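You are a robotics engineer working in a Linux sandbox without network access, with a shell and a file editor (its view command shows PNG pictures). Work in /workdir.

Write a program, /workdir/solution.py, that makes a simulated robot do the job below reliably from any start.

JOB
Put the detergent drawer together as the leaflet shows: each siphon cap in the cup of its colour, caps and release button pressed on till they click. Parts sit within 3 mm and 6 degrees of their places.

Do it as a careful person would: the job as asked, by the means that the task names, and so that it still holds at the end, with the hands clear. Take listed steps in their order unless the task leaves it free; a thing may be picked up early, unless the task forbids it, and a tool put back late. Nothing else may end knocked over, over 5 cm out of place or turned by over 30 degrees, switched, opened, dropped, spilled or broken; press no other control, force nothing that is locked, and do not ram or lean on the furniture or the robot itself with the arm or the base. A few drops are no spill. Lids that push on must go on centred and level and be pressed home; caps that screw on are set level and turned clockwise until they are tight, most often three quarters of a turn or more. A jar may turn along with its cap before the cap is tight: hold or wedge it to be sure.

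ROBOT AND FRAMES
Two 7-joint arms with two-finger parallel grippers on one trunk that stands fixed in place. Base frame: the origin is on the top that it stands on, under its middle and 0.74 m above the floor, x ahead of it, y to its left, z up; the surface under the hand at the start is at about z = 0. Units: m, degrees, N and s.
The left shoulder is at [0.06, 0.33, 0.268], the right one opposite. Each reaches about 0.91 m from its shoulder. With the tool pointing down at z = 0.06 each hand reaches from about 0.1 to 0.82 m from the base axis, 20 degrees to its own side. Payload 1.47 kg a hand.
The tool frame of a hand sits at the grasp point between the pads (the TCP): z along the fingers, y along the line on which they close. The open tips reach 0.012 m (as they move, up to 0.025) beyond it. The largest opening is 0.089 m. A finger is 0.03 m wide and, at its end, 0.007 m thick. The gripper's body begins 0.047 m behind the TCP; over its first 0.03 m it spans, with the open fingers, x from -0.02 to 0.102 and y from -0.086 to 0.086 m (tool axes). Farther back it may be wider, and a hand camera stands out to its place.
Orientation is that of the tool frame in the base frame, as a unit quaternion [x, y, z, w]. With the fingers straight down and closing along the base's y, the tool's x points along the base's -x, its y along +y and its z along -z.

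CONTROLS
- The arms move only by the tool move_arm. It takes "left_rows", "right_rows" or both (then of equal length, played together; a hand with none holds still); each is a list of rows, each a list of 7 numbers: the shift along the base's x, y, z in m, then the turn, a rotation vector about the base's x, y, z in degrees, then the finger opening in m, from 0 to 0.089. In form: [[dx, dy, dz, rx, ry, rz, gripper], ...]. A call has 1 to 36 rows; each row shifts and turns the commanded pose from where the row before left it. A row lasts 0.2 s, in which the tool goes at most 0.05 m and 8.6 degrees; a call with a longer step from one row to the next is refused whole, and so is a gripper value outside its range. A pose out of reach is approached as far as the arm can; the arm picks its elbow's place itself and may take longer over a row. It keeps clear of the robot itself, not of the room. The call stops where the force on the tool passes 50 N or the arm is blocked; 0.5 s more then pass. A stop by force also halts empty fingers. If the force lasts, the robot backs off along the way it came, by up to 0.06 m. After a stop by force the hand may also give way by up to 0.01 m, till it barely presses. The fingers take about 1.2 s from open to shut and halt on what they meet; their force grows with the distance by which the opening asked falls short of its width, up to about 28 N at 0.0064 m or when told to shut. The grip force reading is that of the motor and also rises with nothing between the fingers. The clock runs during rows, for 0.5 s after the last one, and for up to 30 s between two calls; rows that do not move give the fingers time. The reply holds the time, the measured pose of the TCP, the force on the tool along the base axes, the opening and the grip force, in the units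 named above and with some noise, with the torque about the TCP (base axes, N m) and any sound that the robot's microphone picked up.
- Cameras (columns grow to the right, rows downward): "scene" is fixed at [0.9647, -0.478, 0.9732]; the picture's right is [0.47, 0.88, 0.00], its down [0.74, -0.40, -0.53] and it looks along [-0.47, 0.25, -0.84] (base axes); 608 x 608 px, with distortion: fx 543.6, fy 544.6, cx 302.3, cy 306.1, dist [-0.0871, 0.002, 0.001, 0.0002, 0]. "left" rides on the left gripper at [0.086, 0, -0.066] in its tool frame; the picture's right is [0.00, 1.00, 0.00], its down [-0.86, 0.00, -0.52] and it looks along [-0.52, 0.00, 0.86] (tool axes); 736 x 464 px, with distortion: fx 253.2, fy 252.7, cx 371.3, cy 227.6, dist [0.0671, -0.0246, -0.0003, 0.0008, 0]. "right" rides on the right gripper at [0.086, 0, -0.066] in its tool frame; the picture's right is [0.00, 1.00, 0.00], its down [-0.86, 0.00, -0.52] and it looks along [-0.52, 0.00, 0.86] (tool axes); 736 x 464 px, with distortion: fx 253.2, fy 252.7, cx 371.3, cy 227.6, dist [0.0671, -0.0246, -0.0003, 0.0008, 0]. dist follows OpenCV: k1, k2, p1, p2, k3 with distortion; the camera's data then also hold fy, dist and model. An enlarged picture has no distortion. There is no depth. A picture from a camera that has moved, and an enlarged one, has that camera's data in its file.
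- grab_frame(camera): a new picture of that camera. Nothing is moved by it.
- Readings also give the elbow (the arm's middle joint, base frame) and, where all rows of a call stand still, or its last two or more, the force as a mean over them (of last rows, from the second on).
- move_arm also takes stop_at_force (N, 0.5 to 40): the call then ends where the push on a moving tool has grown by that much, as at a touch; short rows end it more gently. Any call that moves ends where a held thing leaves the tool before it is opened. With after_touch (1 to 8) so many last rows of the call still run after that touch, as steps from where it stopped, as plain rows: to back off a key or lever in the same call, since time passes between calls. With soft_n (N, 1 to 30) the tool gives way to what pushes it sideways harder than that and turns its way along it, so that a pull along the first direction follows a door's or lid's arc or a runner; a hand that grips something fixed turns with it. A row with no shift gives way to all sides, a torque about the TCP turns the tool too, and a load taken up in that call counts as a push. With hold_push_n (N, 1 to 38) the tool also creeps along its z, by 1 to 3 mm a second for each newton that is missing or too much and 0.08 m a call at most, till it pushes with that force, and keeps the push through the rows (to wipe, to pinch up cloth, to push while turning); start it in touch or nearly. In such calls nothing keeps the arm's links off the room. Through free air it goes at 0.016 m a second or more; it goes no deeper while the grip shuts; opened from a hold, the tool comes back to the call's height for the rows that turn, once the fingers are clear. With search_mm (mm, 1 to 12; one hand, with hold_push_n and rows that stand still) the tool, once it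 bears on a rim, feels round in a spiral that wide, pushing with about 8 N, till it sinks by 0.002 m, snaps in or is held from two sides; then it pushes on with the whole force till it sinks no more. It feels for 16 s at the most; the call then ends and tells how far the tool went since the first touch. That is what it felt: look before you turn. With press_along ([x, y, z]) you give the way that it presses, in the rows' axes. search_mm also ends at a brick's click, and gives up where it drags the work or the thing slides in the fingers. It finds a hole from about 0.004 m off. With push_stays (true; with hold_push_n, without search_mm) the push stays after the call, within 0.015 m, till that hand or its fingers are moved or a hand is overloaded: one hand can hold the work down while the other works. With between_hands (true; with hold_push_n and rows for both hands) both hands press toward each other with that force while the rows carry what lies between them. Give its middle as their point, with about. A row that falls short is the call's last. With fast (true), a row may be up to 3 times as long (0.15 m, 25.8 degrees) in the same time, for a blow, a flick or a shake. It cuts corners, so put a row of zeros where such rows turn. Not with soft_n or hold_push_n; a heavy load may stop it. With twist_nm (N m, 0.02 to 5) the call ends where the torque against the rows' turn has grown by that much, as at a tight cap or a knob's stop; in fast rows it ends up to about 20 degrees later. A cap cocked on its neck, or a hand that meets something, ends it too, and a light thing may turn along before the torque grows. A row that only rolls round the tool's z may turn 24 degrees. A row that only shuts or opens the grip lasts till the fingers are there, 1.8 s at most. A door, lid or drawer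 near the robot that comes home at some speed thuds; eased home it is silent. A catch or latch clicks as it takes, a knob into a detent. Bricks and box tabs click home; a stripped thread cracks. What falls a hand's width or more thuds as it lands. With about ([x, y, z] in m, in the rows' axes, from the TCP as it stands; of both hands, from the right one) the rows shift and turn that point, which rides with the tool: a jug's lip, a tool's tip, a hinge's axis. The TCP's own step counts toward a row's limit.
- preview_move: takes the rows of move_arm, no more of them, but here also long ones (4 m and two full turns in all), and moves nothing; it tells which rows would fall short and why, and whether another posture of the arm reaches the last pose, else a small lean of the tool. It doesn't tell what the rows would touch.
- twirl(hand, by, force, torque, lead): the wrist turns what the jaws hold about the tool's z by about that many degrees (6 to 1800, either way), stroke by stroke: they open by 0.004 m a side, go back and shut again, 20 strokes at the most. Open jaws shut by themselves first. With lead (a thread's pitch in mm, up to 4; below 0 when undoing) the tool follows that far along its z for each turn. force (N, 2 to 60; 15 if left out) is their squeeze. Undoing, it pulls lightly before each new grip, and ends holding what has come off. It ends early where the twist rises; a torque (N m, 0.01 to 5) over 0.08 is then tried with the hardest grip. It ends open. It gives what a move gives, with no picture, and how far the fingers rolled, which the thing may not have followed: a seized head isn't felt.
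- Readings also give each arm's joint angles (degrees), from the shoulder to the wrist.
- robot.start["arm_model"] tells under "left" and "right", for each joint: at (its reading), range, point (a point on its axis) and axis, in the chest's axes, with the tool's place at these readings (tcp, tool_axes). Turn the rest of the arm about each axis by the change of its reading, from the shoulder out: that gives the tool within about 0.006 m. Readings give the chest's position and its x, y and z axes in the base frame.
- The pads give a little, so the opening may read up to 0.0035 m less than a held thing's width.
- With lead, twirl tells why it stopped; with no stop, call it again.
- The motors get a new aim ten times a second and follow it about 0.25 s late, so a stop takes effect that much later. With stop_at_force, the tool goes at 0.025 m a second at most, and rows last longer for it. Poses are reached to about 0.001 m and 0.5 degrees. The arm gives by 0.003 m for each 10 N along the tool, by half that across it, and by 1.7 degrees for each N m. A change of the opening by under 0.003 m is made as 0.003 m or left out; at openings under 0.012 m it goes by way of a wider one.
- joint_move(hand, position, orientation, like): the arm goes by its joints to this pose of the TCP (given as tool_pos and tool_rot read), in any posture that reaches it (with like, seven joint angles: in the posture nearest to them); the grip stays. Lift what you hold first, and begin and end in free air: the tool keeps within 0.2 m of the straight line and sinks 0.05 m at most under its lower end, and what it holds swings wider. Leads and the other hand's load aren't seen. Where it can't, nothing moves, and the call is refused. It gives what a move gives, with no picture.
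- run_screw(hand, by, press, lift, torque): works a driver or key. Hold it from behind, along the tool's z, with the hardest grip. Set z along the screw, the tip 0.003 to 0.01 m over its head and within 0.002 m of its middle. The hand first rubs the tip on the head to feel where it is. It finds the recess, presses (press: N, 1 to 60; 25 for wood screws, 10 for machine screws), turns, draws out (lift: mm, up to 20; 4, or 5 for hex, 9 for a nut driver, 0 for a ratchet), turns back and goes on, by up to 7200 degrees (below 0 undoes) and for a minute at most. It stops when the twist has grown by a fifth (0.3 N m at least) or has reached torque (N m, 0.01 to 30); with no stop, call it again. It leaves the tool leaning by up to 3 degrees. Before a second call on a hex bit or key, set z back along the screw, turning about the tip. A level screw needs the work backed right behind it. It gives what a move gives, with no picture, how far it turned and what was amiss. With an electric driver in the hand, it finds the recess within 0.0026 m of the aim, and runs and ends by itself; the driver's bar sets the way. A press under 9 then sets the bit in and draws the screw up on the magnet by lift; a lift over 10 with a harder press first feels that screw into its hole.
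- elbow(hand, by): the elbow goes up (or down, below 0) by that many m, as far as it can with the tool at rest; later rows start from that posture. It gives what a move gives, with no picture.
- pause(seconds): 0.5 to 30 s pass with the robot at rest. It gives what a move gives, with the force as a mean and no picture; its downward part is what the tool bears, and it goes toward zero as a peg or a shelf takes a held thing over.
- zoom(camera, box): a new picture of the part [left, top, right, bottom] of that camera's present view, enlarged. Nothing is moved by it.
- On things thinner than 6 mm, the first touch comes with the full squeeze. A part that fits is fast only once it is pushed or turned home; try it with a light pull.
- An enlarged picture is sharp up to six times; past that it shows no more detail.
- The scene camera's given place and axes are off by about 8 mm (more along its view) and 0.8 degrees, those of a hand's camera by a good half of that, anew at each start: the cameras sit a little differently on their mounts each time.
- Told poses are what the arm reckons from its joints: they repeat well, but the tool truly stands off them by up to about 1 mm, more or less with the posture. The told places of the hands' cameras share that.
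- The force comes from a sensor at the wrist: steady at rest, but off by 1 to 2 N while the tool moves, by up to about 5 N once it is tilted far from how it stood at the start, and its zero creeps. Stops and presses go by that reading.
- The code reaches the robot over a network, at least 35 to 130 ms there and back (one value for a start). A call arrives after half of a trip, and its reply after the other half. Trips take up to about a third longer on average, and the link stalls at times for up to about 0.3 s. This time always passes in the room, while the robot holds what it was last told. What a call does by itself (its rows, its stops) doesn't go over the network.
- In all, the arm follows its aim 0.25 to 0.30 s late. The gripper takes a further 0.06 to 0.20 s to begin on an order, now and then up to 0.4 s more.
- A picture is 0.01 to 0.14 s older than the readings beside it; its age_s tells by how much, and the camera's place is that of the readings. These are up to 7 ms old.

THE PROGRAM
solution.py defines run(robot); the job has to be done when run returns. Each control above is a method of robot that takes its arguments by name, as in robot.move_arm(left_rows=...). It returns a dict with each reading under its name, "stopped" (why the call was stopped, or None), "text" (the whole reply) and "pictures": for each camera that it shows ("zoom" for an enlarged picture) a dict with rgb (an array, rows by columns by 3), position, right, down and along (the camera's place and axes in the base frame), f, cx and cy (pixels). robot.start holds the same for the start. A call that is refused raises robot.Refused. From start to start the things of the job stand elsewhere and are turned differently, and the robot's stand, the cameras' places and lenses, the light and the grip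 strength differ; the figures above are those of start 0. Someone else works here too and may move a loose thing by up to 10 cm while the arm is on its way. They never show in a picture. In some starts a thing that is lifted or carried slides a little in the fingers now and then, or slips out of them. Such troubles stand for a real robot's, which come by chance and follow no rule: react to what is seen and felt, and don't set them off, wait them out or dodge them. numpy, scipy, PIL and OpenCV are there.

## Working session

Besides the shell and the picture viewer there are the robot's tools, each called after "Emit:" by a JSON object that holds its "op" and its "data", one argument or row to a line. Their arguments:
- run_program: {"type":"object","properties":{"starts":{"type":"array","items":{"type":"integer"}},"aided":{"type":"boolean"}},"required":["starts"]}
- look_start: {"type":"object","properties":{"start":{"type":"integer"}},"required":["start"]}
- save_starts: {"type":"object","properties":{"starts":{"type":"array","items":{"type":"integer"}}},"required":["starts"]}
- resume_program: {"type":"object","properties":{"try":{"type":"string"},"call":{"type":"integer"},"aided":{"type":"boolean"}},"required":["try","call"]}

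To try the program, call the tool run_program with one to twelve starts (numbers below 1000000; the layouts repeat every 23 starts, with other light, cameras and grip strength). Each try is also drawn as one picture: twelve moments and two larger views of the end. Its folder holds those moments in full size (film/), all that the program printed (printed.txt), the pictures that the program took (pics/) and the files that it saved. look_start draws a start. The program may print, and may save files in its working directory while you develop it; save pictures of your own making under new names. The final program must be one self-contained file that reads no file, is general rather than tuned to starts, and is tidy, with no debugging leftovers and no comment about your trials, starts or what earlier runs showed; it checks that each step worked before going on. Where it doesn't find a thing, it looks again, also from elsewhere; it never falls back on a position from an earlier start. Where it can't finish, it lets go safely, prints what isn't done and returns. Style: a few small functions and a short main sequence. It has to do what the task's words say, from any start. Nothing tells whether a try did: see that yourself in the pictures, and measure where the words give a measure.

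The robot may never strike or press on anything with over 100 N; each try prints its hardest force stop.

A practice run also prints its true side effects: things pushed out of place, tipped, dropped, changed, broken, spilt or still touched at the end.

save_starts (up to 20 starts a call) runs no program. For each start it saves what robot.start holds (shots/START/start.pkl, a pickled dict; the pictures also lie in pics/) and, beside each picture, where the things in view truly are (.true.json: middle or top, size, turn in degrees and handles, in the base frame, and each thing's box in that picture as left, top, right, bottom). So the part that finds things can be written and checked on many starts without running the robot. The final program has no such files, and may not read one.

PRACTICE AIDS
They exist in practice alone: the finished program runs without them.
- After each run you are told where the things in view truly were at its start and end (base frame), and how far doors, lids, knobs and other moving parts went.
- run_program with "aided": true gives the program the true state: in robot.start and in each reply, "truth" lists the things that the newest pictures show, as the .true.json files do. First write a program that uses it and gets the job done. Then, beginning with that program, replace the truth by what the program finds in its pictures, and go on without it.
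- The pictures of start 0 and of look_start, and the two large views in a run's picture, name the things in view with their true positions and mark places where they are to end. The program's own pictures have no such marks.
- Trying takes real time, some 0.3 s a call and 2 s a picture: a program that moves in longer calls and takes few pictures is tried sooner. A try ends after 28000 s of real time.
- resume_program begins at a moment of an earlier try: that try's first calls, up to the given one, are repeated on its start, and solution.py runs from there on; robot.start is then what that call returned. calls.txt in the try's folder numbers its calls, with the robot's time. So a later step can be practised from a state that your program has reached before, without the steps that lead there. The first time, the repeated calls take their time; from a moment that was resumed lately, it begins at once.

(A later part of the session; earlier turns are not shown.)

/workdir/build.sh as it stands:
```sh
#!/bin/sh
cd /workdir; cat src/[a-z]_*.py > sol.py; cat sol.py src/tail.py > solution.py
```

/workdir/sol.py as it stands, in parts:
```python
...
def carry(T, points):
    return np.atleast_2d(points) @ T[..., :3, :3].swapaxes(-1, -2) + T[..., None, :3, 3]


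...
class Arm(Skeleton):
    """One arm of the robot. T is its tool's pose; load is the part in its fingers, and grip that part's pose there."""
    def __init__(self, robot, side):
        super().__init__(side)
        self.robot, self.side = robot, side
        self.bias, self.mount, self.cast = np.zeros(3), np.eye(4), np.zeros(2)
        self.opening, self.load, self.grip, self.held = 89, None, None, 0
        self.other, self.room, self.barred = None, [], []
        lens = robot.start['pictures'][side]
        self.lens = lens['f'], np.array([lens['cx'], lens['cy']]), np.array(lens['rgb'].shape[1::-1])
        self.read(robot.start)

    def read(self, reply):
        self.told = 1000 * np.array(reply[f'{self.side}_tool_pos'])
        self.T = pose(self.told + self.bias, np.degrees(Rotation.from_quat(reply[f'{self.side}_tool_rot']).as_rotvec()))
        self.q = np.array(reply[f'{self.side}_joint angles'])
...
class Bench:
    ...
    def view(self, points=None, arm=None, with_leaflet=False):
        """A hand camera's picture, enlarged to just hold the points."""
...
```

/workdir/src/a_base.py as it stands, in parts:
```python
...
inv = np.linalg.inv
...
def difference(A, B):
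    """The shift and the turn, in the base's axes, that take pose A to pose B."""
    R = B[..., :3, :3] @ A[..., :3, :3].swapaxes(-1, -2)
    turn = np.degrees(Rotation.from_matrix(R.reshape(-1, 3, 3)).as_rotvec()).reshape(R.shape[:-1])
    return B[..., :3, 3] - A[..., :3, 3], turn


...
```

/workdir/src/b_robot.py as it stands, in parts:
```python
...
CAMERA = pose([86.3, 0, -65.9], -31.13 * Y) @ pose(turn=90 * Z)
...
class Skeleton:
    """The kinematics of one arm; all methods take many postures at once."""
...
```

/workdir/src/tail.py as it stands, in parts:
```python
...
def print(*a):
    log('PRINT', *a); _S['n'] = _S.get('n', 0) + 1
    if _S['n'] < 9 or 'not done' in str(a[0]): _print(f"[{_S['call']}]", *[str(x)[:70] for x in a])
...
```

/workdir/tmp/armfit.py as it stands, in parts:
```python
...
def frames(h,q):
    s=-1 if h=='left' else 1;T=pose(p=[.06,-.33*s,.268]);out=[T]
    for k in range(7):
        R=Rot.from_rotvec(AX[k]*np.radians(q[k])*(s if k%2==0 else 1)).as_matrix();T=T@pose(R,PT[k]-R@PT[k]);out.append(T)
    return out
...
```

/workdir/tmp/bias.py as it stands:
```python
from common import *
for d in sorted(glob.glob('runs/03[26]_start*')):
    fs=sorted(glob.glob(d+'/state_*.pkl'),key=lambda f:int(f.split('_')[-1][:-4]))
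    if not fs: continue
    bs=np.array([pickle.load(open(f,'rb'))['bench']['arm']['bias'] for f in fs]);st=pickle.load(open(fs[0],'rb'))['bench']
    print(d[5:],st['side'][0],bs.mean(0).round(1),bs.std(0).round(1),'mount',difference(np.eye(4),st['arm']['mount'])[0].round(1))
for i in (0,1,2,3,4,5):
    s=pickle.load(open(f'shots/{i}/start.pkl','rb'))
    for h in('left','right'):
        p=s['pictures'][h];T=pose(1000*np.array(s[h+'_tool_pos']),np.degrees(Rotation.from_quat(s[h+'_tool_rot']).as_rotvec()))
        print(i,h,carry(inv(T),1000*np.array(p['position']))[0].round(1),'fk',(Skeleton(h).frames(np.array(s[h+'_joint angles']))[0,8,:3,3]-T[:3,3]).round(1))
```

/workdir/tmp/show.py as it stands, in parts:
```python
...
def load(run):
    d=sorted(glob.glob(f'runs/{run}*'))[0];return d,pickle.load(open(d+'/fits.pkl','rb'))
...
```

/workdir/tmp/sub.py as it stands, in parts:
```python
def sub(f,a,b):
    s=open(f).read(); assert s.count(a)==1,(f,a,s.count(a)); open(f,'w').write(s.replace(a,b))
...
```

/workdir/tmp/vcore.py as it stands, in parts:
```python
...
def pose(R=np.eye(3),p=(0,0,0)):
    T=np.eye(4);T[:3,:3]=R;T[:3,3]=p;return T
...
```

```bash
cd /workdir; cat > tmp/bias2.py <<'EOF'
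from common import *
for i in sorted(int(d.split('/')[1]) for d in glob.glob('shots/*') if os.path.exists(d+'/start.pkl')):
    s=pickle.load(open(f'shots/{i}/start.pkl','rb'))
    for h in('left','right'):
        p=s['pictures'][h];T=pose(1000*np.array(s[h+'_tool_pos']),np.degrees(Rotation.from_quat(s[h+'_tool_rot']).as_rotvec()))
        C=np.eye(4);C[:3,:3]=np.array([p['right'],p['down'],p['along']]).T;C[:3,3]=1000*np.array(p['position'])
        loc=inv(T)@C
        print(i,h,loc[:3,3].round(1),'rot',difference(CAMERA,loc)[1].round(2),'fk',(Skeleton(h).frames(np.array(s[h+'_joint angles']))[0,8,:3,3]-T[:3,3]).round(1), 'f',p['f'])
EOF
sed -i '1a import os' tmp/bias2.py; python3 tmp/bias2.py; python3 tmp/bias.py | head -30
```

```text
0 left [ 87.3   0.2 -66.2] rot [ 0.02 -0.02  0.04] fk [-0.3 -0.  -0.8] f 253.2
0 right [ 87.9   0.8 -65.8] rot [-0.02  0.01  0.05] fk [-0.4 -0.5 -0.6] f 253.2
1 left [ 87.4   0.5 -66.6] rot [-0.06 -0.1   0.05] fk [-0.4  0.4 -0.1] f 253.2
1 right [ 87.5   2.  -65.8] rot [-0.04 -0.08  0.08] fk [ 0.6 -0.5 -0.6] f 253.2
2 left [ 87.3  -0.4 -66.5] rot [-0.12 -0.07  0.03] fk [ 0.1 -0.  -0.3] f 253.2
2 right [ 88.7  -0.2 -65.7] rot [-0.09 -0.08  0.03] fk [ 0.1  0.3 -0.5] f 253.2
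3 left [ 87.4   0.  -66.4] rot [-0.08 -0.06 -0.07] fk [-0.3  0.2 -0.2] f 253.2
3 right [ 87.9   2.3 -65.9] rot [-0.04 -0.08  0.02] fk [-0.   0.6  0.2] f 253.2
4 left [ 86.2  -1.1 -66.7] rot [0.05 0.04 0.02] fk [-0.4 -0.2  0.1] f 253.2
4 right [ 86.7  -2.1 -65.9] rot [ 0.06 -0.01  0.01] fk [ 0.2 -0.3  0.2] f 253.2
5 left [ 86.6  -0.8 -66.4] rot [ 0.02 -0.04 -0.02] fk [ 0.1  0.4 -1. ] f 253.2
5 right [ 87.1  -1.3 -66. ] rot [ 0.07  0.01 -0.  ] fk [ 0.5  0.1 -0.7] f 253.2
6 left [ 86.4   0.9 -66.4] rot [ 0.04 -0.05 -0.08] fk [0.2 0.3 0.1] f 253.2
6 right [ 86.2   1.6 -65.9] rot [ 0.05 -0.04 -0.07] fk [-0.  -0.8 -0.4] f 253.2
7 left [ 87.4   0.  -66.4] rot [-0.05  0.01  0.06] fk [ 0.2 -0.3  0.3] f 253.2
7 right [ 88.3   0.9 -65.7] rot [-0.04 -0.    0.09] fk [-0.2  0.3 -0.4] f 253.2
8 left [ 86.4   0.6 -66.1] rot [-0.08 -0.1   0.04] fk [ 0.6  0.3 -0.7] f 253.2
8 right [ 85.5   1.7 -65.8] rot [-0.05 -0.05  0.05] fk [ 0.   0.4 -0.8] f 253.2
9 left [ 85.4   0.2 -66.8] rot [-0.03  0.05  0.12] fk [ 0.2 -0.4  0.3] f 253.2
9 right [ 84.6  -0.4 -65.6] rot [-0.01  0.01  0.16] fk [-0.1  0.2 -0.5] f 253.2
10 left [ 87.3   0.8 -66.4] rot [-0.03 -0.09 -0.02] fk [ 0.1 -0.1 -0.6] f 253.2
10 right [ 87.3   2.4 -65.8] rot [ 0.02 -0.04  0.05] fk [-0.1  0.5 -0.4] f 253.2
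11 left [ 85.3   0.5 -66.6] rot [ 0.02  0.02 -0.05] fk [ 0.2 -0.3  0.4] f 253.2
11 right [ 83.5  -0.5 -65.8] rot [-0.    0.1  -0.08] fk [ 0.   0.1 -0.5] f 253.2
12 left [ 86.3  -0.4 -66.4] rot [-0.01 -0.08 -0.  ] fk [ 0.1 -0.2  0.2] f 253.2
12 right [ 87.4  -1.4 -65.6] rot [-0.   -0.11 -0.03] fk [-0.5 -0.4 -0.3] f 253.2
14 left [ 85.5  -0.1 -66.5] rot [ 0.03 -0.07 -0.03] fk [0.6 0.7 0. ] f 253.2
14 right [ 85.2  -1.6 -66.1] rot [-0.02 -0.07 -0.04] fk [-0.2 -0.1  0. ] f 253.2
15 left [ 85.3  -0.7 -66.8] rot [ 0.05 -0.03 -0.07] fk [ 0.   0.  -0.1] f 253.2
15 right [ 85.3  -2.5 -65.5] rot [ 0.04 -0.03 -0.01] fk [ 0.4 -0.5 -0.2] f 253.2
16 left [ 87.5  -0.1 -66.6] rot [-0.01  0.04 -0.02] fk [ 0.   0.1 -0.1] f 253.2
16 right [ 88.7   1.  -65.7] rot [0.04 0.01 0.01] fk [-0.1 -0.4 -0.7] f 253.2
17 left [ 85.3  -0.2 -66.4] rot [-0.03 -0.11  0.05] fk [ 0.1 -0.3 -0.6] f 253.2
17 right [ 84.5  -1.1 -65.7] rot [ 0.01 -0.09  0.12] fk [-0.4 -0.6 -0. ] f 253.2
18 left [ 87.3   0.  -66.5] rot [ 0.04 -0.    0.06] fk [ 0.1  0.3 -0. ] f 253.2
18 right [ 88.3   0.6 -66.1] rot [ 0.05 -0.03 -0.02] fk [-0.2 -0.4 -0.2] f 253.2
19 left [ 86.6  -0.9 -66.5] rot [-0.01 -0.1  -0.03] fk [-0.1 -0.   0.2] f 253.2
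19 right [ 86.8  -1.9 -65.8] rot [ 0.04 -0.08 -0.07] fk [-0.3  0.7  0.4] f 253.2
20 left [ 86.7   1.  -66.7] rot [-0.03  0.07 -0.06] fk [-0.4 -0.  -0.1] f 253.2
20 right [ 85.8   2.5 -65.6] rot [ 0.    0.01 -0.13] fk [-0.1 -0.4  0.1] f 253.2
21 left [ 85.8  -0.7 -66.6] rot [0.06 0.02 0.07] fk [-0.2 -0.2 -0.2] f 253.2
21 right [ 85.7  -2.  -65.9] rot [ 0.04 -0.02  0.05] fk [ 0.4  0.1 -0.1] f 253.2
22 left [ 85.9   0.9 -66.8] rot [ 0.04 -0.09 -0.05] fk [-0.1 -0.6 -0.5] f 253.2
22 right [ 83.8   1.3 -65.7] rot [ 0.03 -0.1  -0.02] fk [ 0.2  0.4 -0.5] f 253.2
23 left [ 86.4   1.  -66.4] rot [-0.06 -0.09  0.  ] fk [-0.3 -0.5 -0.4] f 253.2
23 right [ 85.4   1.7 -65.7] rot [-0.08 -0.12 -0.01] fk [-0.1 -0.3 -0.2] f 253.2
24 left [ 86.    0.8 -66.7] rot [ 0.01 -0.07  0.04] fk [0.  0.1 0.6] f 253.2
24 right [ 84.1   0.6 -65.8] rot [-0.06 -0.05  0.03] fk [ 0.4 -0.4 -0.3] f 253.2
25 left [ 86.5   0.8 -66.3] rot [ 0.01  0.11 -0.1 ] fk [ 0.3 -0.1  0.1] f 253.2
25 right [ 85.3   1.6 -65.8] rot [ 0.02  0.12 -0.04] fk [0.5 0.2 0.2] f 253.2
29 left [ 85.6  -0.7 -66.7] rot [ 0.01 -0.05 -0.11] fk [-0.2  0.5 -0.4] f 253.2
29 right [ 85.8  -2.2 -65.8] rot [-0.03 -0.11 -0.03] fk [ 0.1  0.1 -0.5] f 253.2
33 left [ 85.9   0.8 -66.5] rot [0.07 0.03 0.11] fk [ 0.1 -0.2 -0.6] f 253.2
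33 right [ 84.9   1.4 -65.8] rot [ 0.07 -0.05  0.15] fk [0.4 0.  0.2] f 253.2
36 left [ 87.5  -0.1 -66.5] rot [-0.06  0.07 -0.03] fk [ 0.1  0.5 -0.6] f 253.2
36 right [ 88.8   0.9 -65.7] rot [-0.01  0.06  0.01] fk [-0.  -0.1 -0.5] f 253.2
43 left [ 85.2   0.5 -66.5] rot [0.01 0.04 0.06] fk [ 0.2 -0.1  0.1] f 253.2
43 right [ 84.1  -0.4 -65.9] rot [-0.03  0.05  0.04] fk [ 0.1  0.  -0.6] f 253.2
46 left [ 87.3  -0.6 -66.7] rot [-0.05 -0.03  0.07] fk [ 0.  -0.1 -0.4] f 253.2
46 right [ 88.7  -0.  -66. ] rot [ 0.05 -0.    0.15] fk [-0.  -0.4  0.1] f 253.2
59 left [ 87.4   0.4 -66.5] rot [-0.01  0.05 -0.  ] fk [-0.1  0.1 -0.5] f 253.2
59 right [ 87.5   1.5 -65.7] rot [-0.06 -0.01 -0.05] fk [-0.   0.4 -0.5] f 253.2
231 left [ 83.9   1.  -62.1] rot [-0.01 -0.   -0.  ] fk [-0.4  0.6  0.4] f 253.2
231 right [ 86.8   1.9 -65.8] rot [-0.03 -0.06 -0.04] fk [-0.2 -0.  -0.1] f 253.2
240 left [ 87.3  -0.6 -66.3] rot [-0.   -0.08 -0.09] fk [ 0.2  0.5 -0.6] f 253.2
240 right [ 88.8  -0.4 -65.3] rot [ 0.02 -0.05 -0.09] fk [-0.3 -0.1 -0.2] f 253.2
244 left [ 87.1   1.2 -66.9] rot [ 0.03 -0.    0.07] fk [-0.1  0.4 -0.3] f 253.2
244 right [ 85.6   2.5 -64.9] rot [ 0.01 -0.02  0.1 ] fk [0.5 0.5 0.4] f 253.2
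246 left [ 86.2   0.7 -66.4] rot [0.03 0.06 0.05] fk [-0.2 -0.4 -1. ] f 253.2
246 right [ 84.9   0.9 -65.8] rot [0.07 0.09 0.01] fk [-0.   0.3  0.3] f 253.2
032_start230 r [-1.9 -0.6 -0.1] [0.2 0.1 0.2] mount [ 2.3  0.9 16.5]
032_start231 l [-1.5 -0.1 -4.1] [1.6 1.7 0.2] mount [  4.9  -2.2 -16.2]
032_start232 r [-1.6  1.8 -0.1] [0.2 0.1 0.2] mount [ 2.6 -0.7 -3.3]
032_start233 l [0.3 0.8 0.7] [0.2 0.2 0.3] mount [ 3.3 -4.2 -2.3]
032_start234 r [-1.5 -0.3  0. ] [0.2 0.2 0.2] mount [-0.  -3.1  6.3]
032_start235 r [ 1.6 -1.   0. ] [0.3 0.2 0.2] mount [-6.8 -0.1 -1.2]
032_start236 l [ 1.1 -0.6  0.7] [0.2 0.3 0.3] mount [-0.5 -3.4  5.6]
032_start237 l [1.2 0.3 0.7] [0.2 0.1 0.2] mount [ 1.5 -0.7  2.8]
032_start238 r [ 0.8 -1.6  0. ] [0.2 0.2 0.1] mount [ 2.4 -1.   4.6]
032_start239 r [-0.8 -2.1 -0.1] [0.3 0.2 0.2] mount [-1.   2.8  7.6]
032_start240 r [-2.3 -0.2 -0.5] [0.3 0.1 0.2] mount [ -2.3  -3.2 -11.3]
032_start241 r [ 2.3 -1.1 -0.1] [0.2 0.2 0.2] mount [ 2.   1.4 -6.4]
036_start231 l [-2.4  0.9 -4. ] [0.3 2.  0.2] mount [  4.9  -2.7 -16.2]
036_start241 r [ 2.3 -1.  -0.1] [0.2 0.2 0.1] mount [ 2.   1.3 -6.3]
036_start242 r [-1.7 -0.2 -0.1] [0.1 0.3 0.2] mount [ 1.  -4.4 -1.6]
036_start244 r [ 0.1  2.4 -1.3] [0.5 0.4 0.1] mount [ -0.9  -1.6 -12.3]
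036_start245 l [ 0.7 -0.8  0.6] [0.2 0.1 0.2] mount [-1.3  2.2 -6.2]
036_start246 l [0.3 0.5 0.6] [0.2 0.2 0.2] mount [-2.2 -1.6  9.5]
036_start247 r [-1.6  1.5 -0.2] [0.1 0.2 0.2] mount [-1.3 -3.1  1.2]
036_start248 r [-1.8  0.6 -0. ] [0.3 0.2 0.1] mount [ 0.5  1.3 -6.9]
036_start249 l [-0.2 -1.1  0.7] [0.2 0.2 0.1] mount [0.4 2.5 8.1]
036_start250 r [ 0.6 -2.  -0.2] [0.1 0.4 0.2] mount [-0.2  4.7  6.8]
036_start251 r [ 1.5 -1.7 -0.2] [0.1 0.2 0.2] mount [-4.4 -2.3  3.3]
0 left [ 87.3   0.2 -66.2] fk [-0.3 -0.  -0.8]
0 right [ 87.9   0.8 -65.8] fk [-0.4 -0.5 -0.6]
1 left [ 87.4   0.5 -66.6] fk [-0.4  0.4 -0.1]
1 right [ 87.5   2.  -65.8] fk [ 0.6 -0.5 -0.6]
2 left [ 87.3  -0.4 -66.5] fk [ 0.1 -0.  -0.3]
2 right [ 88.7  -0.2 -65.7] fk [ 0.1  0.3 -0.5]
3 left [ 87.4   0.  -66.4] fk [-0.3  0.2 -0.2]
```

```bash
cd /workdir; grep -n "CAMERA\|\.mount" src/*.py; cat tmp/sub.py; cat src/f_job.py
```

```text
src/b_robot.py:11:CAMERA = pose([86.3, 0, -65.9], -31.13 * Y) @ pose(turn=90 * Z)
src/b_robot.py:117:        self.bias, self.mount, self.cast = np.zeros(3), np.eye(4), np.zeros(2)
src/d_scene.py:34:            local = carry(inv(arm.T @ CAMERA @ arm.mount), points)
src/d_scene.py:40:        view = View(self.robot.zoom(camera=arm.side, box=box)['pictures']['zoom'], arm.mount, arm.cast)
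src/d_scene.py:41:        arm.T = view.told @ inv(CAMERA)
src/d_scene.py:61:        arm, eyes = self.arm, (tools @ CAMERA)[:, :3, 3]
src/d_scene.py:71:        x, y, depth = carry(inv(arm.T @ CAMERA), spot)[0]
src/d_scene.py:72:        ray = (arm.T @ CAMERA)[:3, 3] - spot
src/d_scene.py:188:        arm.mount, self.spread = pose(x[:3], x[3:6]), ON_TABLE
src/d_scene.py:332:            view.T = view.told @ self.arm.mount
src/f_job.py:222:        if (bench.arm.mount == np.eye(4)).all():
src/tail.py:124:        if name == 'calibrate': log('  mount', *[np.round(v, 2).tolist() for v in difference(np.eye(4), a[0].arm.mount)], a[0].drawer.T[:3, 3])
def sub(f,a,b):
    s=open(f).read(); assert s.count(a)==1,(f,a,s.count(a)); open(f,'w').write(s.replace(a,b))
def between(f,a,b,new):
    s=open(f).read(); i=s.index(a); j=s.index(b,i+1) if b else len(s); open(f,'w').write(s[:i]+new+s[j:])
A,B,C,D,E,F,TL=['/workdir/src/'+n+'.py' for n in('a_base','b_robot','c_vision','d_scene','e_plan','f_job','tail')]


# ---------------------------------------------------------------- handling

TOUCH = 5
IN_PLACE = 2.5


def approach(bench, planner):
    """Brings the hand over the part and makes sure of its pose. Returns the grasp's number and the tool's pose."""
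    arm, part = bench.arm, planner.part
    for _ in range(6):
        planner.look_ahead()
        cost, number, tool = planner.best_pick(part.T)
        if np.isinf(cost):
            if planner.daring:
                break
            planner.dare()
            continue
        width, planned = planner.grasps.width[number], part.T
        postures, cost = planner.reach(tool[None], hand_boxes(width, min(89, width + PLAY)))
        if np.isfinite(cost[0]):
            if arm.clearance(postures, arm.boxes())[0] < 15:
                arm.open_to(width + PLAY)
            arm.travel(postures[0])
            stayed = bench.look(part)
            if part.apart(planned, part.T) > 4:
                continue
            if not stayed:
                arm.travel(postures[0])
            tool = part.twin(part.T, planned) @ inv(planned) @ tool
            if arm.can_dip(tool):
                return number, tool
            arm.bar(postures[0])
        planner.shun(number, 3)
    roomy = planner.roomy
    pushing = (planner.fetched or not roomy) and not over_seat(part) and planner.best_push()
    if roomy and not pushing:
        raise OutOfReach('it is out of reach')
    part.known, part.astray = False, True
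    if pushing:
        push(arm, *pushing)
    raise Setback('the fingers had no room to take it')


def push(arm, tool, posture, shift):
    """Pushes a part out of a corner with the shut fingertips."""
    arm.open_to(0)
    arm.travel(posture)
    if arm.can_dip(tool) and arm.move(tool, 25, stop_at_force=TOUCH):
        arm.move(shift @ tool, 15, stop_at_force=4)
    arm.withdraw()


def pick_up(bench, planner):
    """Takes the part and lifts it."""
    arm, part = bench.arm, planner.part
    number, tool = approach(bench, planner)
    width, grip = planner.grasps.width[number], inv(planner.grasps.tool[number])
    part.T = before = tool @ grip
    planner.shun(number, .2)
    fingers = carry(tool, corners(hand_boxes(width, min(89, width + PLAY))[:2]))
    clear = carry(part.T, corners(part.outer))[:, 2].max() - fingers[:, 2].min() + 8
    arm.opening = min(89, width + PLAY)
    arm.move(raised(tool, clear), 50)
    if not bench.track(part, [2 * UNMOVED, ON_TABLE * .6]) or part.apart(before, part.T) > 4:
        part.known = False
        planner.shun(number, .5)
        raise Setback('it is not where it was')
    tool = part.twin(part.T, before) @ inv(grip)
    if norm(difference(arm.T, tool)[0][:2]) > 1.2 or abs(arm.width - arm.opening) > 1.5:
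        arm.move(raised(tool, clear))
    part.known, part.astray = False, True
    if not arm.move(tool, 20, stop_at_force=TOUCH) and norm(difference(arm.T, tool)[0]) > 2:
        raise Setback('the hand met something on its way down')
    arm.open_to(0)
    if not -4 < arm.width - width < 2.5 or arm.width < .6:
        raise Setback('the fingers missed it')
    arm.load, arm.grip, arm.held = part, grip, arm.width
    part.known, part.astray = True, False
    if over_seat(part):
        draw_out(bench)
    arm.rise()
    bench.track_load()


def draw_out(bench):
    """Lifts the held part off its seat. If the drawer comes along, puts it back and lets go."""
    arm, part, start = bench.arm, bench.arm.load, bench.arm.T
    arm.move(raised(start, max(30, part.home()[2, 3] + part.entry + 4 - part.T[2, 3])), 30)
    if not bench.track(bench.drawer, [UNMOVED, ON_TABLE * .6]):
        arm.move(start, 15, stop_at_force=8)
        part.known, part.astray = False, True
        let_go(arm)
        raise Setback('it sticks in the drawer')


def let_go(arm):
    """Opens the fingers a little and draws them straight up."""
    arm.load = None
    if arm.opening < 80:
        arm.open_to(arm.width + PLAY)
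    arm.withdraw()


def set_down(bench, planner):
    """Puts the held part on a free place, so that it can be taken anew."""
    arm, part = bench.arm, planner.part
    posture, target, last = planner.best_set_down()
    arm.travel(posture)
    for height in (12, 3):
        part.known = bench.track_load()
        height = height if part.known else 40
        if not arm.move(raised(part.twin(target, part.T) @ inv(arm.grip), height), 80, stop_at_force=8):
            break
    arm.move(raised(arm.T, -3 - height), 4 + height / 4, stop_at_force=2)
    part.T = part.twin(last, part.T)
    if not part.known or part.apart(target, last) > 1:
        part.known, part.astray = False, True
    let_go(arm)


def line_up(bench, part, offset):
    """Holds the part at an offset from its seat, by sight of both."""
    arm = bench.arm
    for _ in range(4):
        bench.track_drawer()
        view = bench.view_of(part, *[part.host] * (part.host is not bench.drawer))
        if part.host is not bench.drawer:
            bench.track(part.host, [SNUG], view)
        if not bench.track_load(view):
            return False
        target = pose(offset) @ part.twin(part.home(), part.T)
        off = part.apart(part.T, target)
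        if off > .5:
            arm.move(target @ inv(arm.grip), 80)
        if off < 3:
            return True


def lower(arm, depth):
    """Lowers the held part by feel, and wiggles it where it catches. Tells whether it went down by depth."""
    goal = arm.T[2, 3] - depth
    for size in (1, 1.5, 2, None):
        arm.move(raised(arm.T, goal - arm.T[2, 3]), 6, stop_at_force=2.5)
        if arm.T[2, 3] < goal + 2.5 or not size:
            return arm.T[2, 3] < goal + 4
        arm.wiggle(size, 2.5)
        arm.move(raised(arm.T, 1.5))


def insert(bench, part, posture, height):
    """Lowers the held part into its seat and lets go there, or where it jams past halfway. Tells whether it went in.

    Later attempts aim a little nearer to the camera and farther from it, as that is what the camera tells least well.
    """
    arm, height = bench.arm, max(height, 6 * part.clicks)
    arm.travel(posture)
    for aside in (0, 2, -2):
        if not line_up(bench, part, aside * unit(arm.T[:3, 0] * [1, 1, 0]) + (part.entry + 4) * Z):
            break
        down = lower(arm, part.entry + 4 - height)
        bench.track_load()
        if over_seat(part, 1 if down else .5):
            let_go(arm)
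            return True
        draw_out(bench)
    return False


def over_seat(part, share=1):
    """Whether the part stands about straight in its seat, with at most that share of the way in still to go."""
    home = part.twin(part.home(), part.T)
    shift = part.centre() - part.centre(home)
    return norm(shift[:2]) < 4 and shift[2] < share * part.entry and norm(difference(home, part.T)[1]) < 7


def press(arm, part, tool, posture):
    """Presses the part home with the shut fingertips. Tells whether it clicked, or was felt at the right height."""
    above = max(0, part.T[2, 3] - part.home()[2, 3]) + 6
    arm.open_to(0)
    arm.travel(posture)
    arm.move(raised(tool, above), 40)
    for force in (25, 40, None) if part.clicks else (10, 25):
        arm.move(raised(arm.T, tool[2, 3] - 20 - arm.T[2, 3]), 8, **{'stop_at_force': force} if force else {})
        home = arm.clicked or abs(arm.T[2, 3] - tool[2, 3]) < 2
        if arm.clicked or home and not part.clicks:
            break
    arm.withdraw()
    return home


def look_at_seat(bench, part):
    """Measures the drawer and a part that should be in its seat. Tells whether the part was seen."""
    bench.track_drawer()
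    tries = [(part.twin(part.home(), part.T), SNUG, 0), (part.T, LOOSE, 1), (part.T, ASKEW, 1)]
    found = best_fit(bench.view_of(part, margin=12), part, tries, bench.others(part))
    if found.quality > SEEN:
        part.seen_at(found.T)
    return found.quality > SEEN


def settle(bench, planner):
    """Makes sure that a part over its seat is home: by sight, and by pressing if it has to click or is in doubt."""
    part = planner.part
    seen = look_at_seat(bench, part)
    if not seen or part.clicks or part.apart(part.T, part.home()) > IN_PLACE:
        pressing = over_seat(part) and planner.best_press()
        if not (pressing and press(bench.arm, part, *pressing)):
            part.known, part.astray = seen and not pressing, True
            return False
        part.T = part.twin(part.home(), part.T)
    bench.drawer.riders.append(part)
    return True


def fetch(bench, planner):
    """Has the other arm move the part to where the working arm can take it."""
    planner.fetched = True
    try:
        bench.change_arms()
        if (bench.arm.mount == np.eye(4)).all():
            bench.calibrate()
        pick_up(bench, planner)
        set_down(bench, planner)
    finally:
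        put_away(bench.arm)
        bench.change_arms()


def fit_part(bench, part):
    """Works on one part till it is seen in its seat."""
    arm, planner = bench.arm, Planner(bench, part)
    for _ in range(16):
        try:
            bench.find([bench.drawer] if part.astray or arm.load else [bench.drawer, part])
            if not (part.known or arm.load):
                bench.find_stray(part)
            if not arm.load and over_seat(part) and settle(bench, planner):
                return
            if not arm.load:
                try:
                    pick_up(bench, planner)
                except OutOfReach:
                    fetch(bench, planner)
                    continue
            number = planner.held()
            direct = planner.direct[number] < planner.onward[number] + .5
            seating = direct and planner.best_seating()
            if not (seating and insert(bench, part, *seating)):
                planner.shun(number, 2 * direct)
                set_down(bench, planner)
        except (Setback, bench.robot.Refused) as setback:
            print(f'{part.name}: {setback}')
            recover(arm)
    raise Setback(f'the {part.name} could not be fitted')


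def recover(arm):
    """Gets the hand clear after a setback."""
    with contextlib.suppress(Setback):
        if arm.load:
            return arm.rise()
    with contextlib.suppress(Setback):
        if not arm.load:
            let_go(arm)


def put_away(arm):
    """Lowers whatever the hand still holds till it rests on something, and lets go."""
    with contextlib.suppress(Setback):
        if arm.load:
            arm.move(raised(arm.T, -arm.T[2, 3]), 12, stop_at_force=3)
            arm.load.known, arm.load = False, None
    recover(arm)


def run(robot):
    bench = Bench(robot)
    try:
        bench.take_stock()
        for part in bench.parts:
            fit_part(bench, part)
    except (Setback, robot.Refused) as setback:
        print(f'{setback}; not done:', ', '.join(part.name for part in bench.parts if part not in bench.drawer.riders))
    put_away(bench.arm)
```

```bash
cd /workdir; cat > tmp/e.py <<'EOF'
from sub import *
sub(B,"""        self.read(robot.start)

    def read""","""        self.read(robot.start)
        ahead = carry(inv(self.T @ CAMERA), 1000 * np.array(lens['position']))[0] @ CAMERA[2, :3]
        self.camera = CAMERA @ pose(max(0, ahead) / CAMERA[2, 2] * Z)

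    def read""")
sub(D,"inv(arm.T @ CAMERA @ arm.mount)","inv(arm.T @ arm.camera @ arm.mount)")
sub(D,"arm.T = view.told @ inv(CAMERA)","arm.T = view.told @ inv(arm.camera)")
EOF
python3 tmp/e.py; ./build.sh; cat > tmp/t.py <<'EOF'
from common import *
class R: pass
for i in (231,244,240,246,0):
    r=R(); r.start=pickle.load(open(f'shots/{i}/start.pkl','rb'))
    for h in ('left','right'):
        a=Arm(r,h); print(i,h,a.camera[:3,3].round(1))
EOF
python3 tmp/t.py; cat src/tail.py; awk 'length>120' sol.py; wc sol.py
```

```text
231 left [ 84.    0.  -62.1]
231 right [ 86.2   0.  -65.8]
244 left [ 86.3   0.  -65.9]
244 right [ 85.7   0.  -64.9]
240 left [ 86.3   0.  -65.9]
240 right [ 85.9   0.  -65.3]
246 left [ 86.3   0.  -65.9]
246 right [ 86.2   0.  -65.8]
0 left [ 86.3   0.  -65.9]
0 right [ 86.2   0.  -65.8]


# ================================================================ DEV
import pickle, sys, os, traceback, re
np.set_printoptions(precision=1, suppress=True, linewidth=220)
_LOG = open('log.txt', 'w'); _S = dict(call=0, clock=0, pic=0, truth={}, views={}, fits=[], bench=None)
_T0 = time.time()
def log(*a): _print(f"[{_S['call']:4d} {_S['clock']:5.0f} {time.time() - _T0:4.0f}]", *a, file=_LOG, flush=True)
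_print = print
def print(*a):
    log('PRINT', *a); _S['n'] = _S.get('n', 0) + 1
    if _S['n'] < 9 or 'not done' in str(a[0]): _print(f"[{_S['call']}]", *[str(x)[:70] for x in a])
_NAMES = {'detergent drawer':'drawer','drawer divider':'divider','liquid flap':'flap','softener cup':'blue cup','bleach cup':'green cup','cup cover':'cover','drawer front':'front','blue siphon cap':'blue cap','green siphon cap':'green cap','release button':'button','leaflet':'leaflet','slotted block':'block'}
class _Proxy:
    def __init__(s, r): s.r, s.start, s.Refused = r, r.start, r.Refused
    def __getattr__(s, name):
        def call(**k):
            _S['call'] += 1
            try: out = getattr(s.r, name)(**k)
            except s.Refused as e:
                log(name, 'REFUSED', e, np.round(k.get('like', 0))); raise
            _S['clock'] = out.get('clock', _S['clock'])
            if name in ('zoom', 'grab_frame'):
                _S['pic'] += 1
                _S['truth'] = {}
                tr = out.get('truth') or []
                for t in (tr.get('things', []) if isinstance(tr, dict) else tr): _S['truth'][_NAMES.get(t['name'], t['name'])] = t
                log(' zoom', k['camera'], 'pic', _S['pic'], np.round(k['box']).astype(int))
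            elif name == 'preview_move':
                if 'every row' not in out['text']: log(' preview', out['text'][-170:])
            else:
                h = k.get('hand') or ('left' if 'left_rows' in k else 'right')
                what = ''
                if name == 'move_arm':
                    rows = np.array(k[h + '_rows']); what = f"n{len(rows)} d{rows[:, :3].sum(0) * 1000} r{rows[:, 3:6].sum(0)} o{rows[-1, 6] * 1000:.1f} " + ' '.join(f'{a}={b}' for a, b in k.items() if 'rows' not in a)
                else: what = f"dq{abs(np.array(out[h + '_joint angles']) - k['like']).max():.1f} q{np.round(out[h + '_joint angles']).astype(int)}" + (f" LIKE{np.round(k['like'])}" if abs(np.array(out[h + '_joint angles']) - k['like']).max() > 10 else '') if 'like' in k else str(k)
                extra = [l for l in out['text'].split('\n') if l.strip() and 'joints allow' not in l and not re.match(r'\s*(clock|left_|right_|chest)', l)]
                log(' ' + name, h[0], what, '-> p', np.array(out[h + '_tool_pos']) * 1000, 'F', np.array(out[h + '_wrist_force']), f"w{out[h + '_gripper_width'] * 1000:.1f} g{out[h + '_grip_force']}", ' / '.join(extra)[:330])
            return out
        return call
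_vinit = View.__init__
def _v(s, picture, *a):
    _vinit(s, picture, *a); s.n = _S['pic']; s.call = _S['call']; s.truth = _S['truth']
View.__init__ = _v
_fit = fit
def _keep(view):
    if view.n not in _S['views']: _S['views'][view.n] = dict(T=view.T, told=view.told, f=view.focal, mid=view.middle, cast=view.cast, clear=np.packbits(view.clear), size=view.size, call=view.call, truth=view.truth)
def fit(views, thing, T, spread, others=(), axes=np.eye(3)):
    out = _fit(views, thing, T, spread, others, axes)
    for view in views:
        _keep(view)
        _S['fits'].append(dict(pic=view.n, name=thing.name, T0=T, spread=spread, axes=axes, others={o.name: o.T for o in others}, own=thing.T, riders=[r.name for r in thing.riders], out=tuple(out), rec=_S.get('rec')))
    if not _S.get('rec'): _say('fit', view, thing, out, T)
    return out
_une = unearth
def unearth(views, part, spot, others):
    _S['rec'] = True; t0 = time.process_time(); [_keep(v) for v in views]
    dig = dict(pics=[v.n for v in views], name=part.name, spot=spot, others={o.name: o.T for o in others}, riders=[r.name for r in _S['drawer'].riders]); _S.setdefault('digs', []).append(dig)
    try: out = _une(views, part, spot, others)
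    finally: _S['rec'] = False
    dig['out'] = tuple(out)
    _say(f'UNEARTH {[v.n for v in views]} cpu{time.process_time() - t0:.0f}', next((v for v in views if part.name in v.truth), views[0]), part, out)
    return out
_DROPS = eval(open('/workdir/tmp/drops.txt').read()) if os.path.exists('/workdir/tmp/drops.txt') else None
def _maybe_drop(arm, phase):
    if not _DROPS or not arm.load: return
    if 'plan' not in _S:
        rng = _S['rng'] = np.random.default_rng(int(os.getcwd().split('start')[-1]) + _DROPS['seed'])
        _S['plan'] = {n: rng.choice(_DROPS['phases']) for n in _DROPS['parts'] if rng.random() < _DROPS['p']}; log('PLAN', _S['plan'])
    if _S['plan'].get(arm.load.name) not in phase: return
    what = _S['plan'].pop(arm.load.name); log('DROP', arm.load.name, what)
    if what in ('aside', 'way'): arm.move(pose(_S['rng'].normal(size=3) * [20, 20, 0] + 10 * Z) @ arm.T)
    load, arm.load = arm.load, None; keep = arm.opening; arm.open_to(arm.width + 8); arm.load = load; arm.open_to(keep)
    log('DROP did not fall')
def _mess(bench, part, up):
    pl = Planner(bench, part); pl.dare(); log('MESS', part.name, up)
    wanted = [k for k, s in enumerate(pl.stands) if (s.last @ part.twins)[:, 2, :3].dot(up).max() > .97]
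    goal = np.array([pl.stands[k].down_cost for k in wanted]); pl.seating_cost = lambda: goal.min(0)
    for _ in range(5):
        try:
            if not (part.known or bench.arm.load): bench.find_stray(part) if part.astray else bench.find([part])
            if not bench.arm.load: pick_up(bench, pl)
            n = pl.held(); final = pl.direct[n] < pl.onward[n] + .5
            if final: pl.next_stand[n] = wanted[goal[:, n].argmin()]
            set_down(bench, pl)
            if final: break
        except Setback as e: log('mess setback', e); recover(bench.arm)
    part.known, part.astray = False, True; log('MESSED')
_fp = fit_part
def fit_part(bench, part):
    if _DROPS and part.name in _DROPS.get('mess', {}):
        ups = _DROPS['mess'][part.name]; _mess(bench, part, np.array(ups[int(os.getcwd().split('start')[-1]) % len(ups)]))
    try: _fp(bench, part)
    except Setback as e:
        if not _DROPS: raise
        print('not done:', e); put_away(bench.arm)
_lu = line_up
def line_up(bench, part, height):
    _maybe_drop(bench.arm, ('over', 'aside')); out = _lu(bench, part, height); _maybe_drop(bench.arm, ('mouth',)); return out
_pu = pick_up
def pick_up(bench, planner):
    _pu(bench, planner); out = planner.held(); g = planner.grasps; log('  grasp w', g.width[out], 'cost', g.cost[out].round(1), 'onward', planner.onward[out].round(1), 'lean', np.degrees(np.arccos(min(1, -bench.arm.T[2, 2]))).round()); _maybe_drop(bench.arm, ('lift', 'way')); return out
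def _say(tag, view, thing, out, T=None):
    t = view.truth.get(thing.name); s = ''
    if T is not None: d = difference(T, out.T); s += f' d{thing.centre(out.T) - thing.centre(T)} r{d[1]}'
    if t: s += f" ERR{thing.centre(out.T) - 1000 * np.array(t['centre'])} yaw{t['yaw']} tilt{t['tilt']}"
    log(f'   {tag} {thing.name} q{out.quality:.2f} e{out.evidence:.0f} c{thing.centre(out.T)} yaw{np.degrees(np.arctan2(out.T[1, 0], out.T[0, 0])):.1f} z{np.round(out.T[:3, 2], 2).tolist()}' + s)
_rec = recognise
def recognise(views, thing, *a):
    _S['rec'] = True; view = views[-1]
    try: out = _rec(views, thing, *a)
    finally: _S['rec'] = False
    if out: _say('rec', view, thing, out[0]); log('      rivals', [(round(float(f.evidence)), round(float(thing.apart(f.T, out[0].T)))) for f in out[1:6] if np.isfinite(f.evidence)])
    else: log('   rec', thing.name, 'nothing')
    return out
def _wrap(owner, name):
    f = owner[name] if isinstance(owner, dict) else getattr(owner, name)
    def g(*a, **k):
        log(name.upper(), *[x.name if isinstance(x, Thing) else [t.name for t in x] if isinstance(x, list) and x and isinstance(x[0], Thing) else np.round(x, 1) for x in a if isinstance(x, (Thing, int, float)) or isinstance(x, np.ndarray) and x.size <= 3 or isinstance(x, list) and x and isinstance(x[0], Thing)])
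        if name == 'fit_part':
            b = a[0]; _S['drawer'] = b.drawer; r = b.robot; ov = b.overview; b.robot = b.arm.robot = b.idle.robot = None; b.overview = []
            pickle.dump(dict(bench=_state(b), part=a[1].name), open(f"state_{_S['call']}.pkl", 'wb')); b.robot = b.arm.robot = b.idle.robot = r; b.overview = ov
        out = f(*a, **k)
        if name == 'calibrate': log('  mount', *[np.round(v, 2).tolist() for v in difference(np.eye(4), a[0].arm.mount)], a[0].drawer.T[:3, 3])
        if name in ('look_at_seat', 'press', 'insert'): log('  ->', out, *([round(a[1].apart(a[1].T, a[1].home()), 1), carry(inv(a[1].home()), a[1].centre())[0] - a[1].middle] if name != 'press' else []))
        if name == 'fence': log('  ->', a[0].leaflet[:3, 3], np.degrees(np.arctan2(a[0].leaflet[1, 0], a[0].leaflet[0, 0])))
        return out
    owner.__setitem__(name, g) if isinstance(owner, dict) else setattr(owner, name, g)
def _state(b):
    simple = lambda o: {k: v for k, v in vars(o).items() if k in ('T', 'known', 'astray', 'bias', 'mount', 'cast', 'opening', 'room', 'lens', 'leaflet', 'table', 'spread', 'scene_box')}
    return dict(side=b.arm.side, bench=simple(b), arm=simple(b.arm), idle=simple(b.idle), things={t.name: (simple(t), [r.name for r in t.riders]) for t in b.things})
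for _n in ('survey', 'park', 'calibrate', 'identify', 'look_round', 'look', 'face', 'fence', 'measure_leaflet', 'rummage'):
    if hasattr(Bench, _n): _wrap(Bench, _n)
for _n in ('approach', 'pick_up', 'set_down', 'line_up', 'insert', 'lower', 'press', 'look_at_seat', 'fit_part', 'recover', 'fetch', 'draw_out', 'push'):
    if _n in globals(): _wrap(globals(), _n)
_run = run
def run(robot):
    try:
        if os.path.exists('/workdir/tmp/resume.py'): exec(open('/workdir/tmp/resume.py').read(), globals()); _resume(_Proxy(robot))
        else: _run(_Proxy(robot))
    except Exception: log(traceback.format_exc()); _print(traceback.format_exc()[-600:])
    finally: pickle.dump(dict(views=_S['views'], fits=_S['fits'], digs=_S.get('digs', [])), open('fits.pkl', 'wb')); _print('clock', _S['clock'], 'calls', _S['call'], 'pics', _S['pic'], 'cpu', round(time.process_time()), 'wall', round(time.time() - _T0))
  2029  13270 104077 sol.py
```

```bash
cd /workdir; sed -i "s/'bias', 'mount', 'cast'/'bias', 'camera', 'mount', 'cast'/" src/tail.py; ./build.sh; cp -r src src_bak_040; df -h . | tail -1
```

```text
/dev/vda        252G  2.6G   79G   4% /
```

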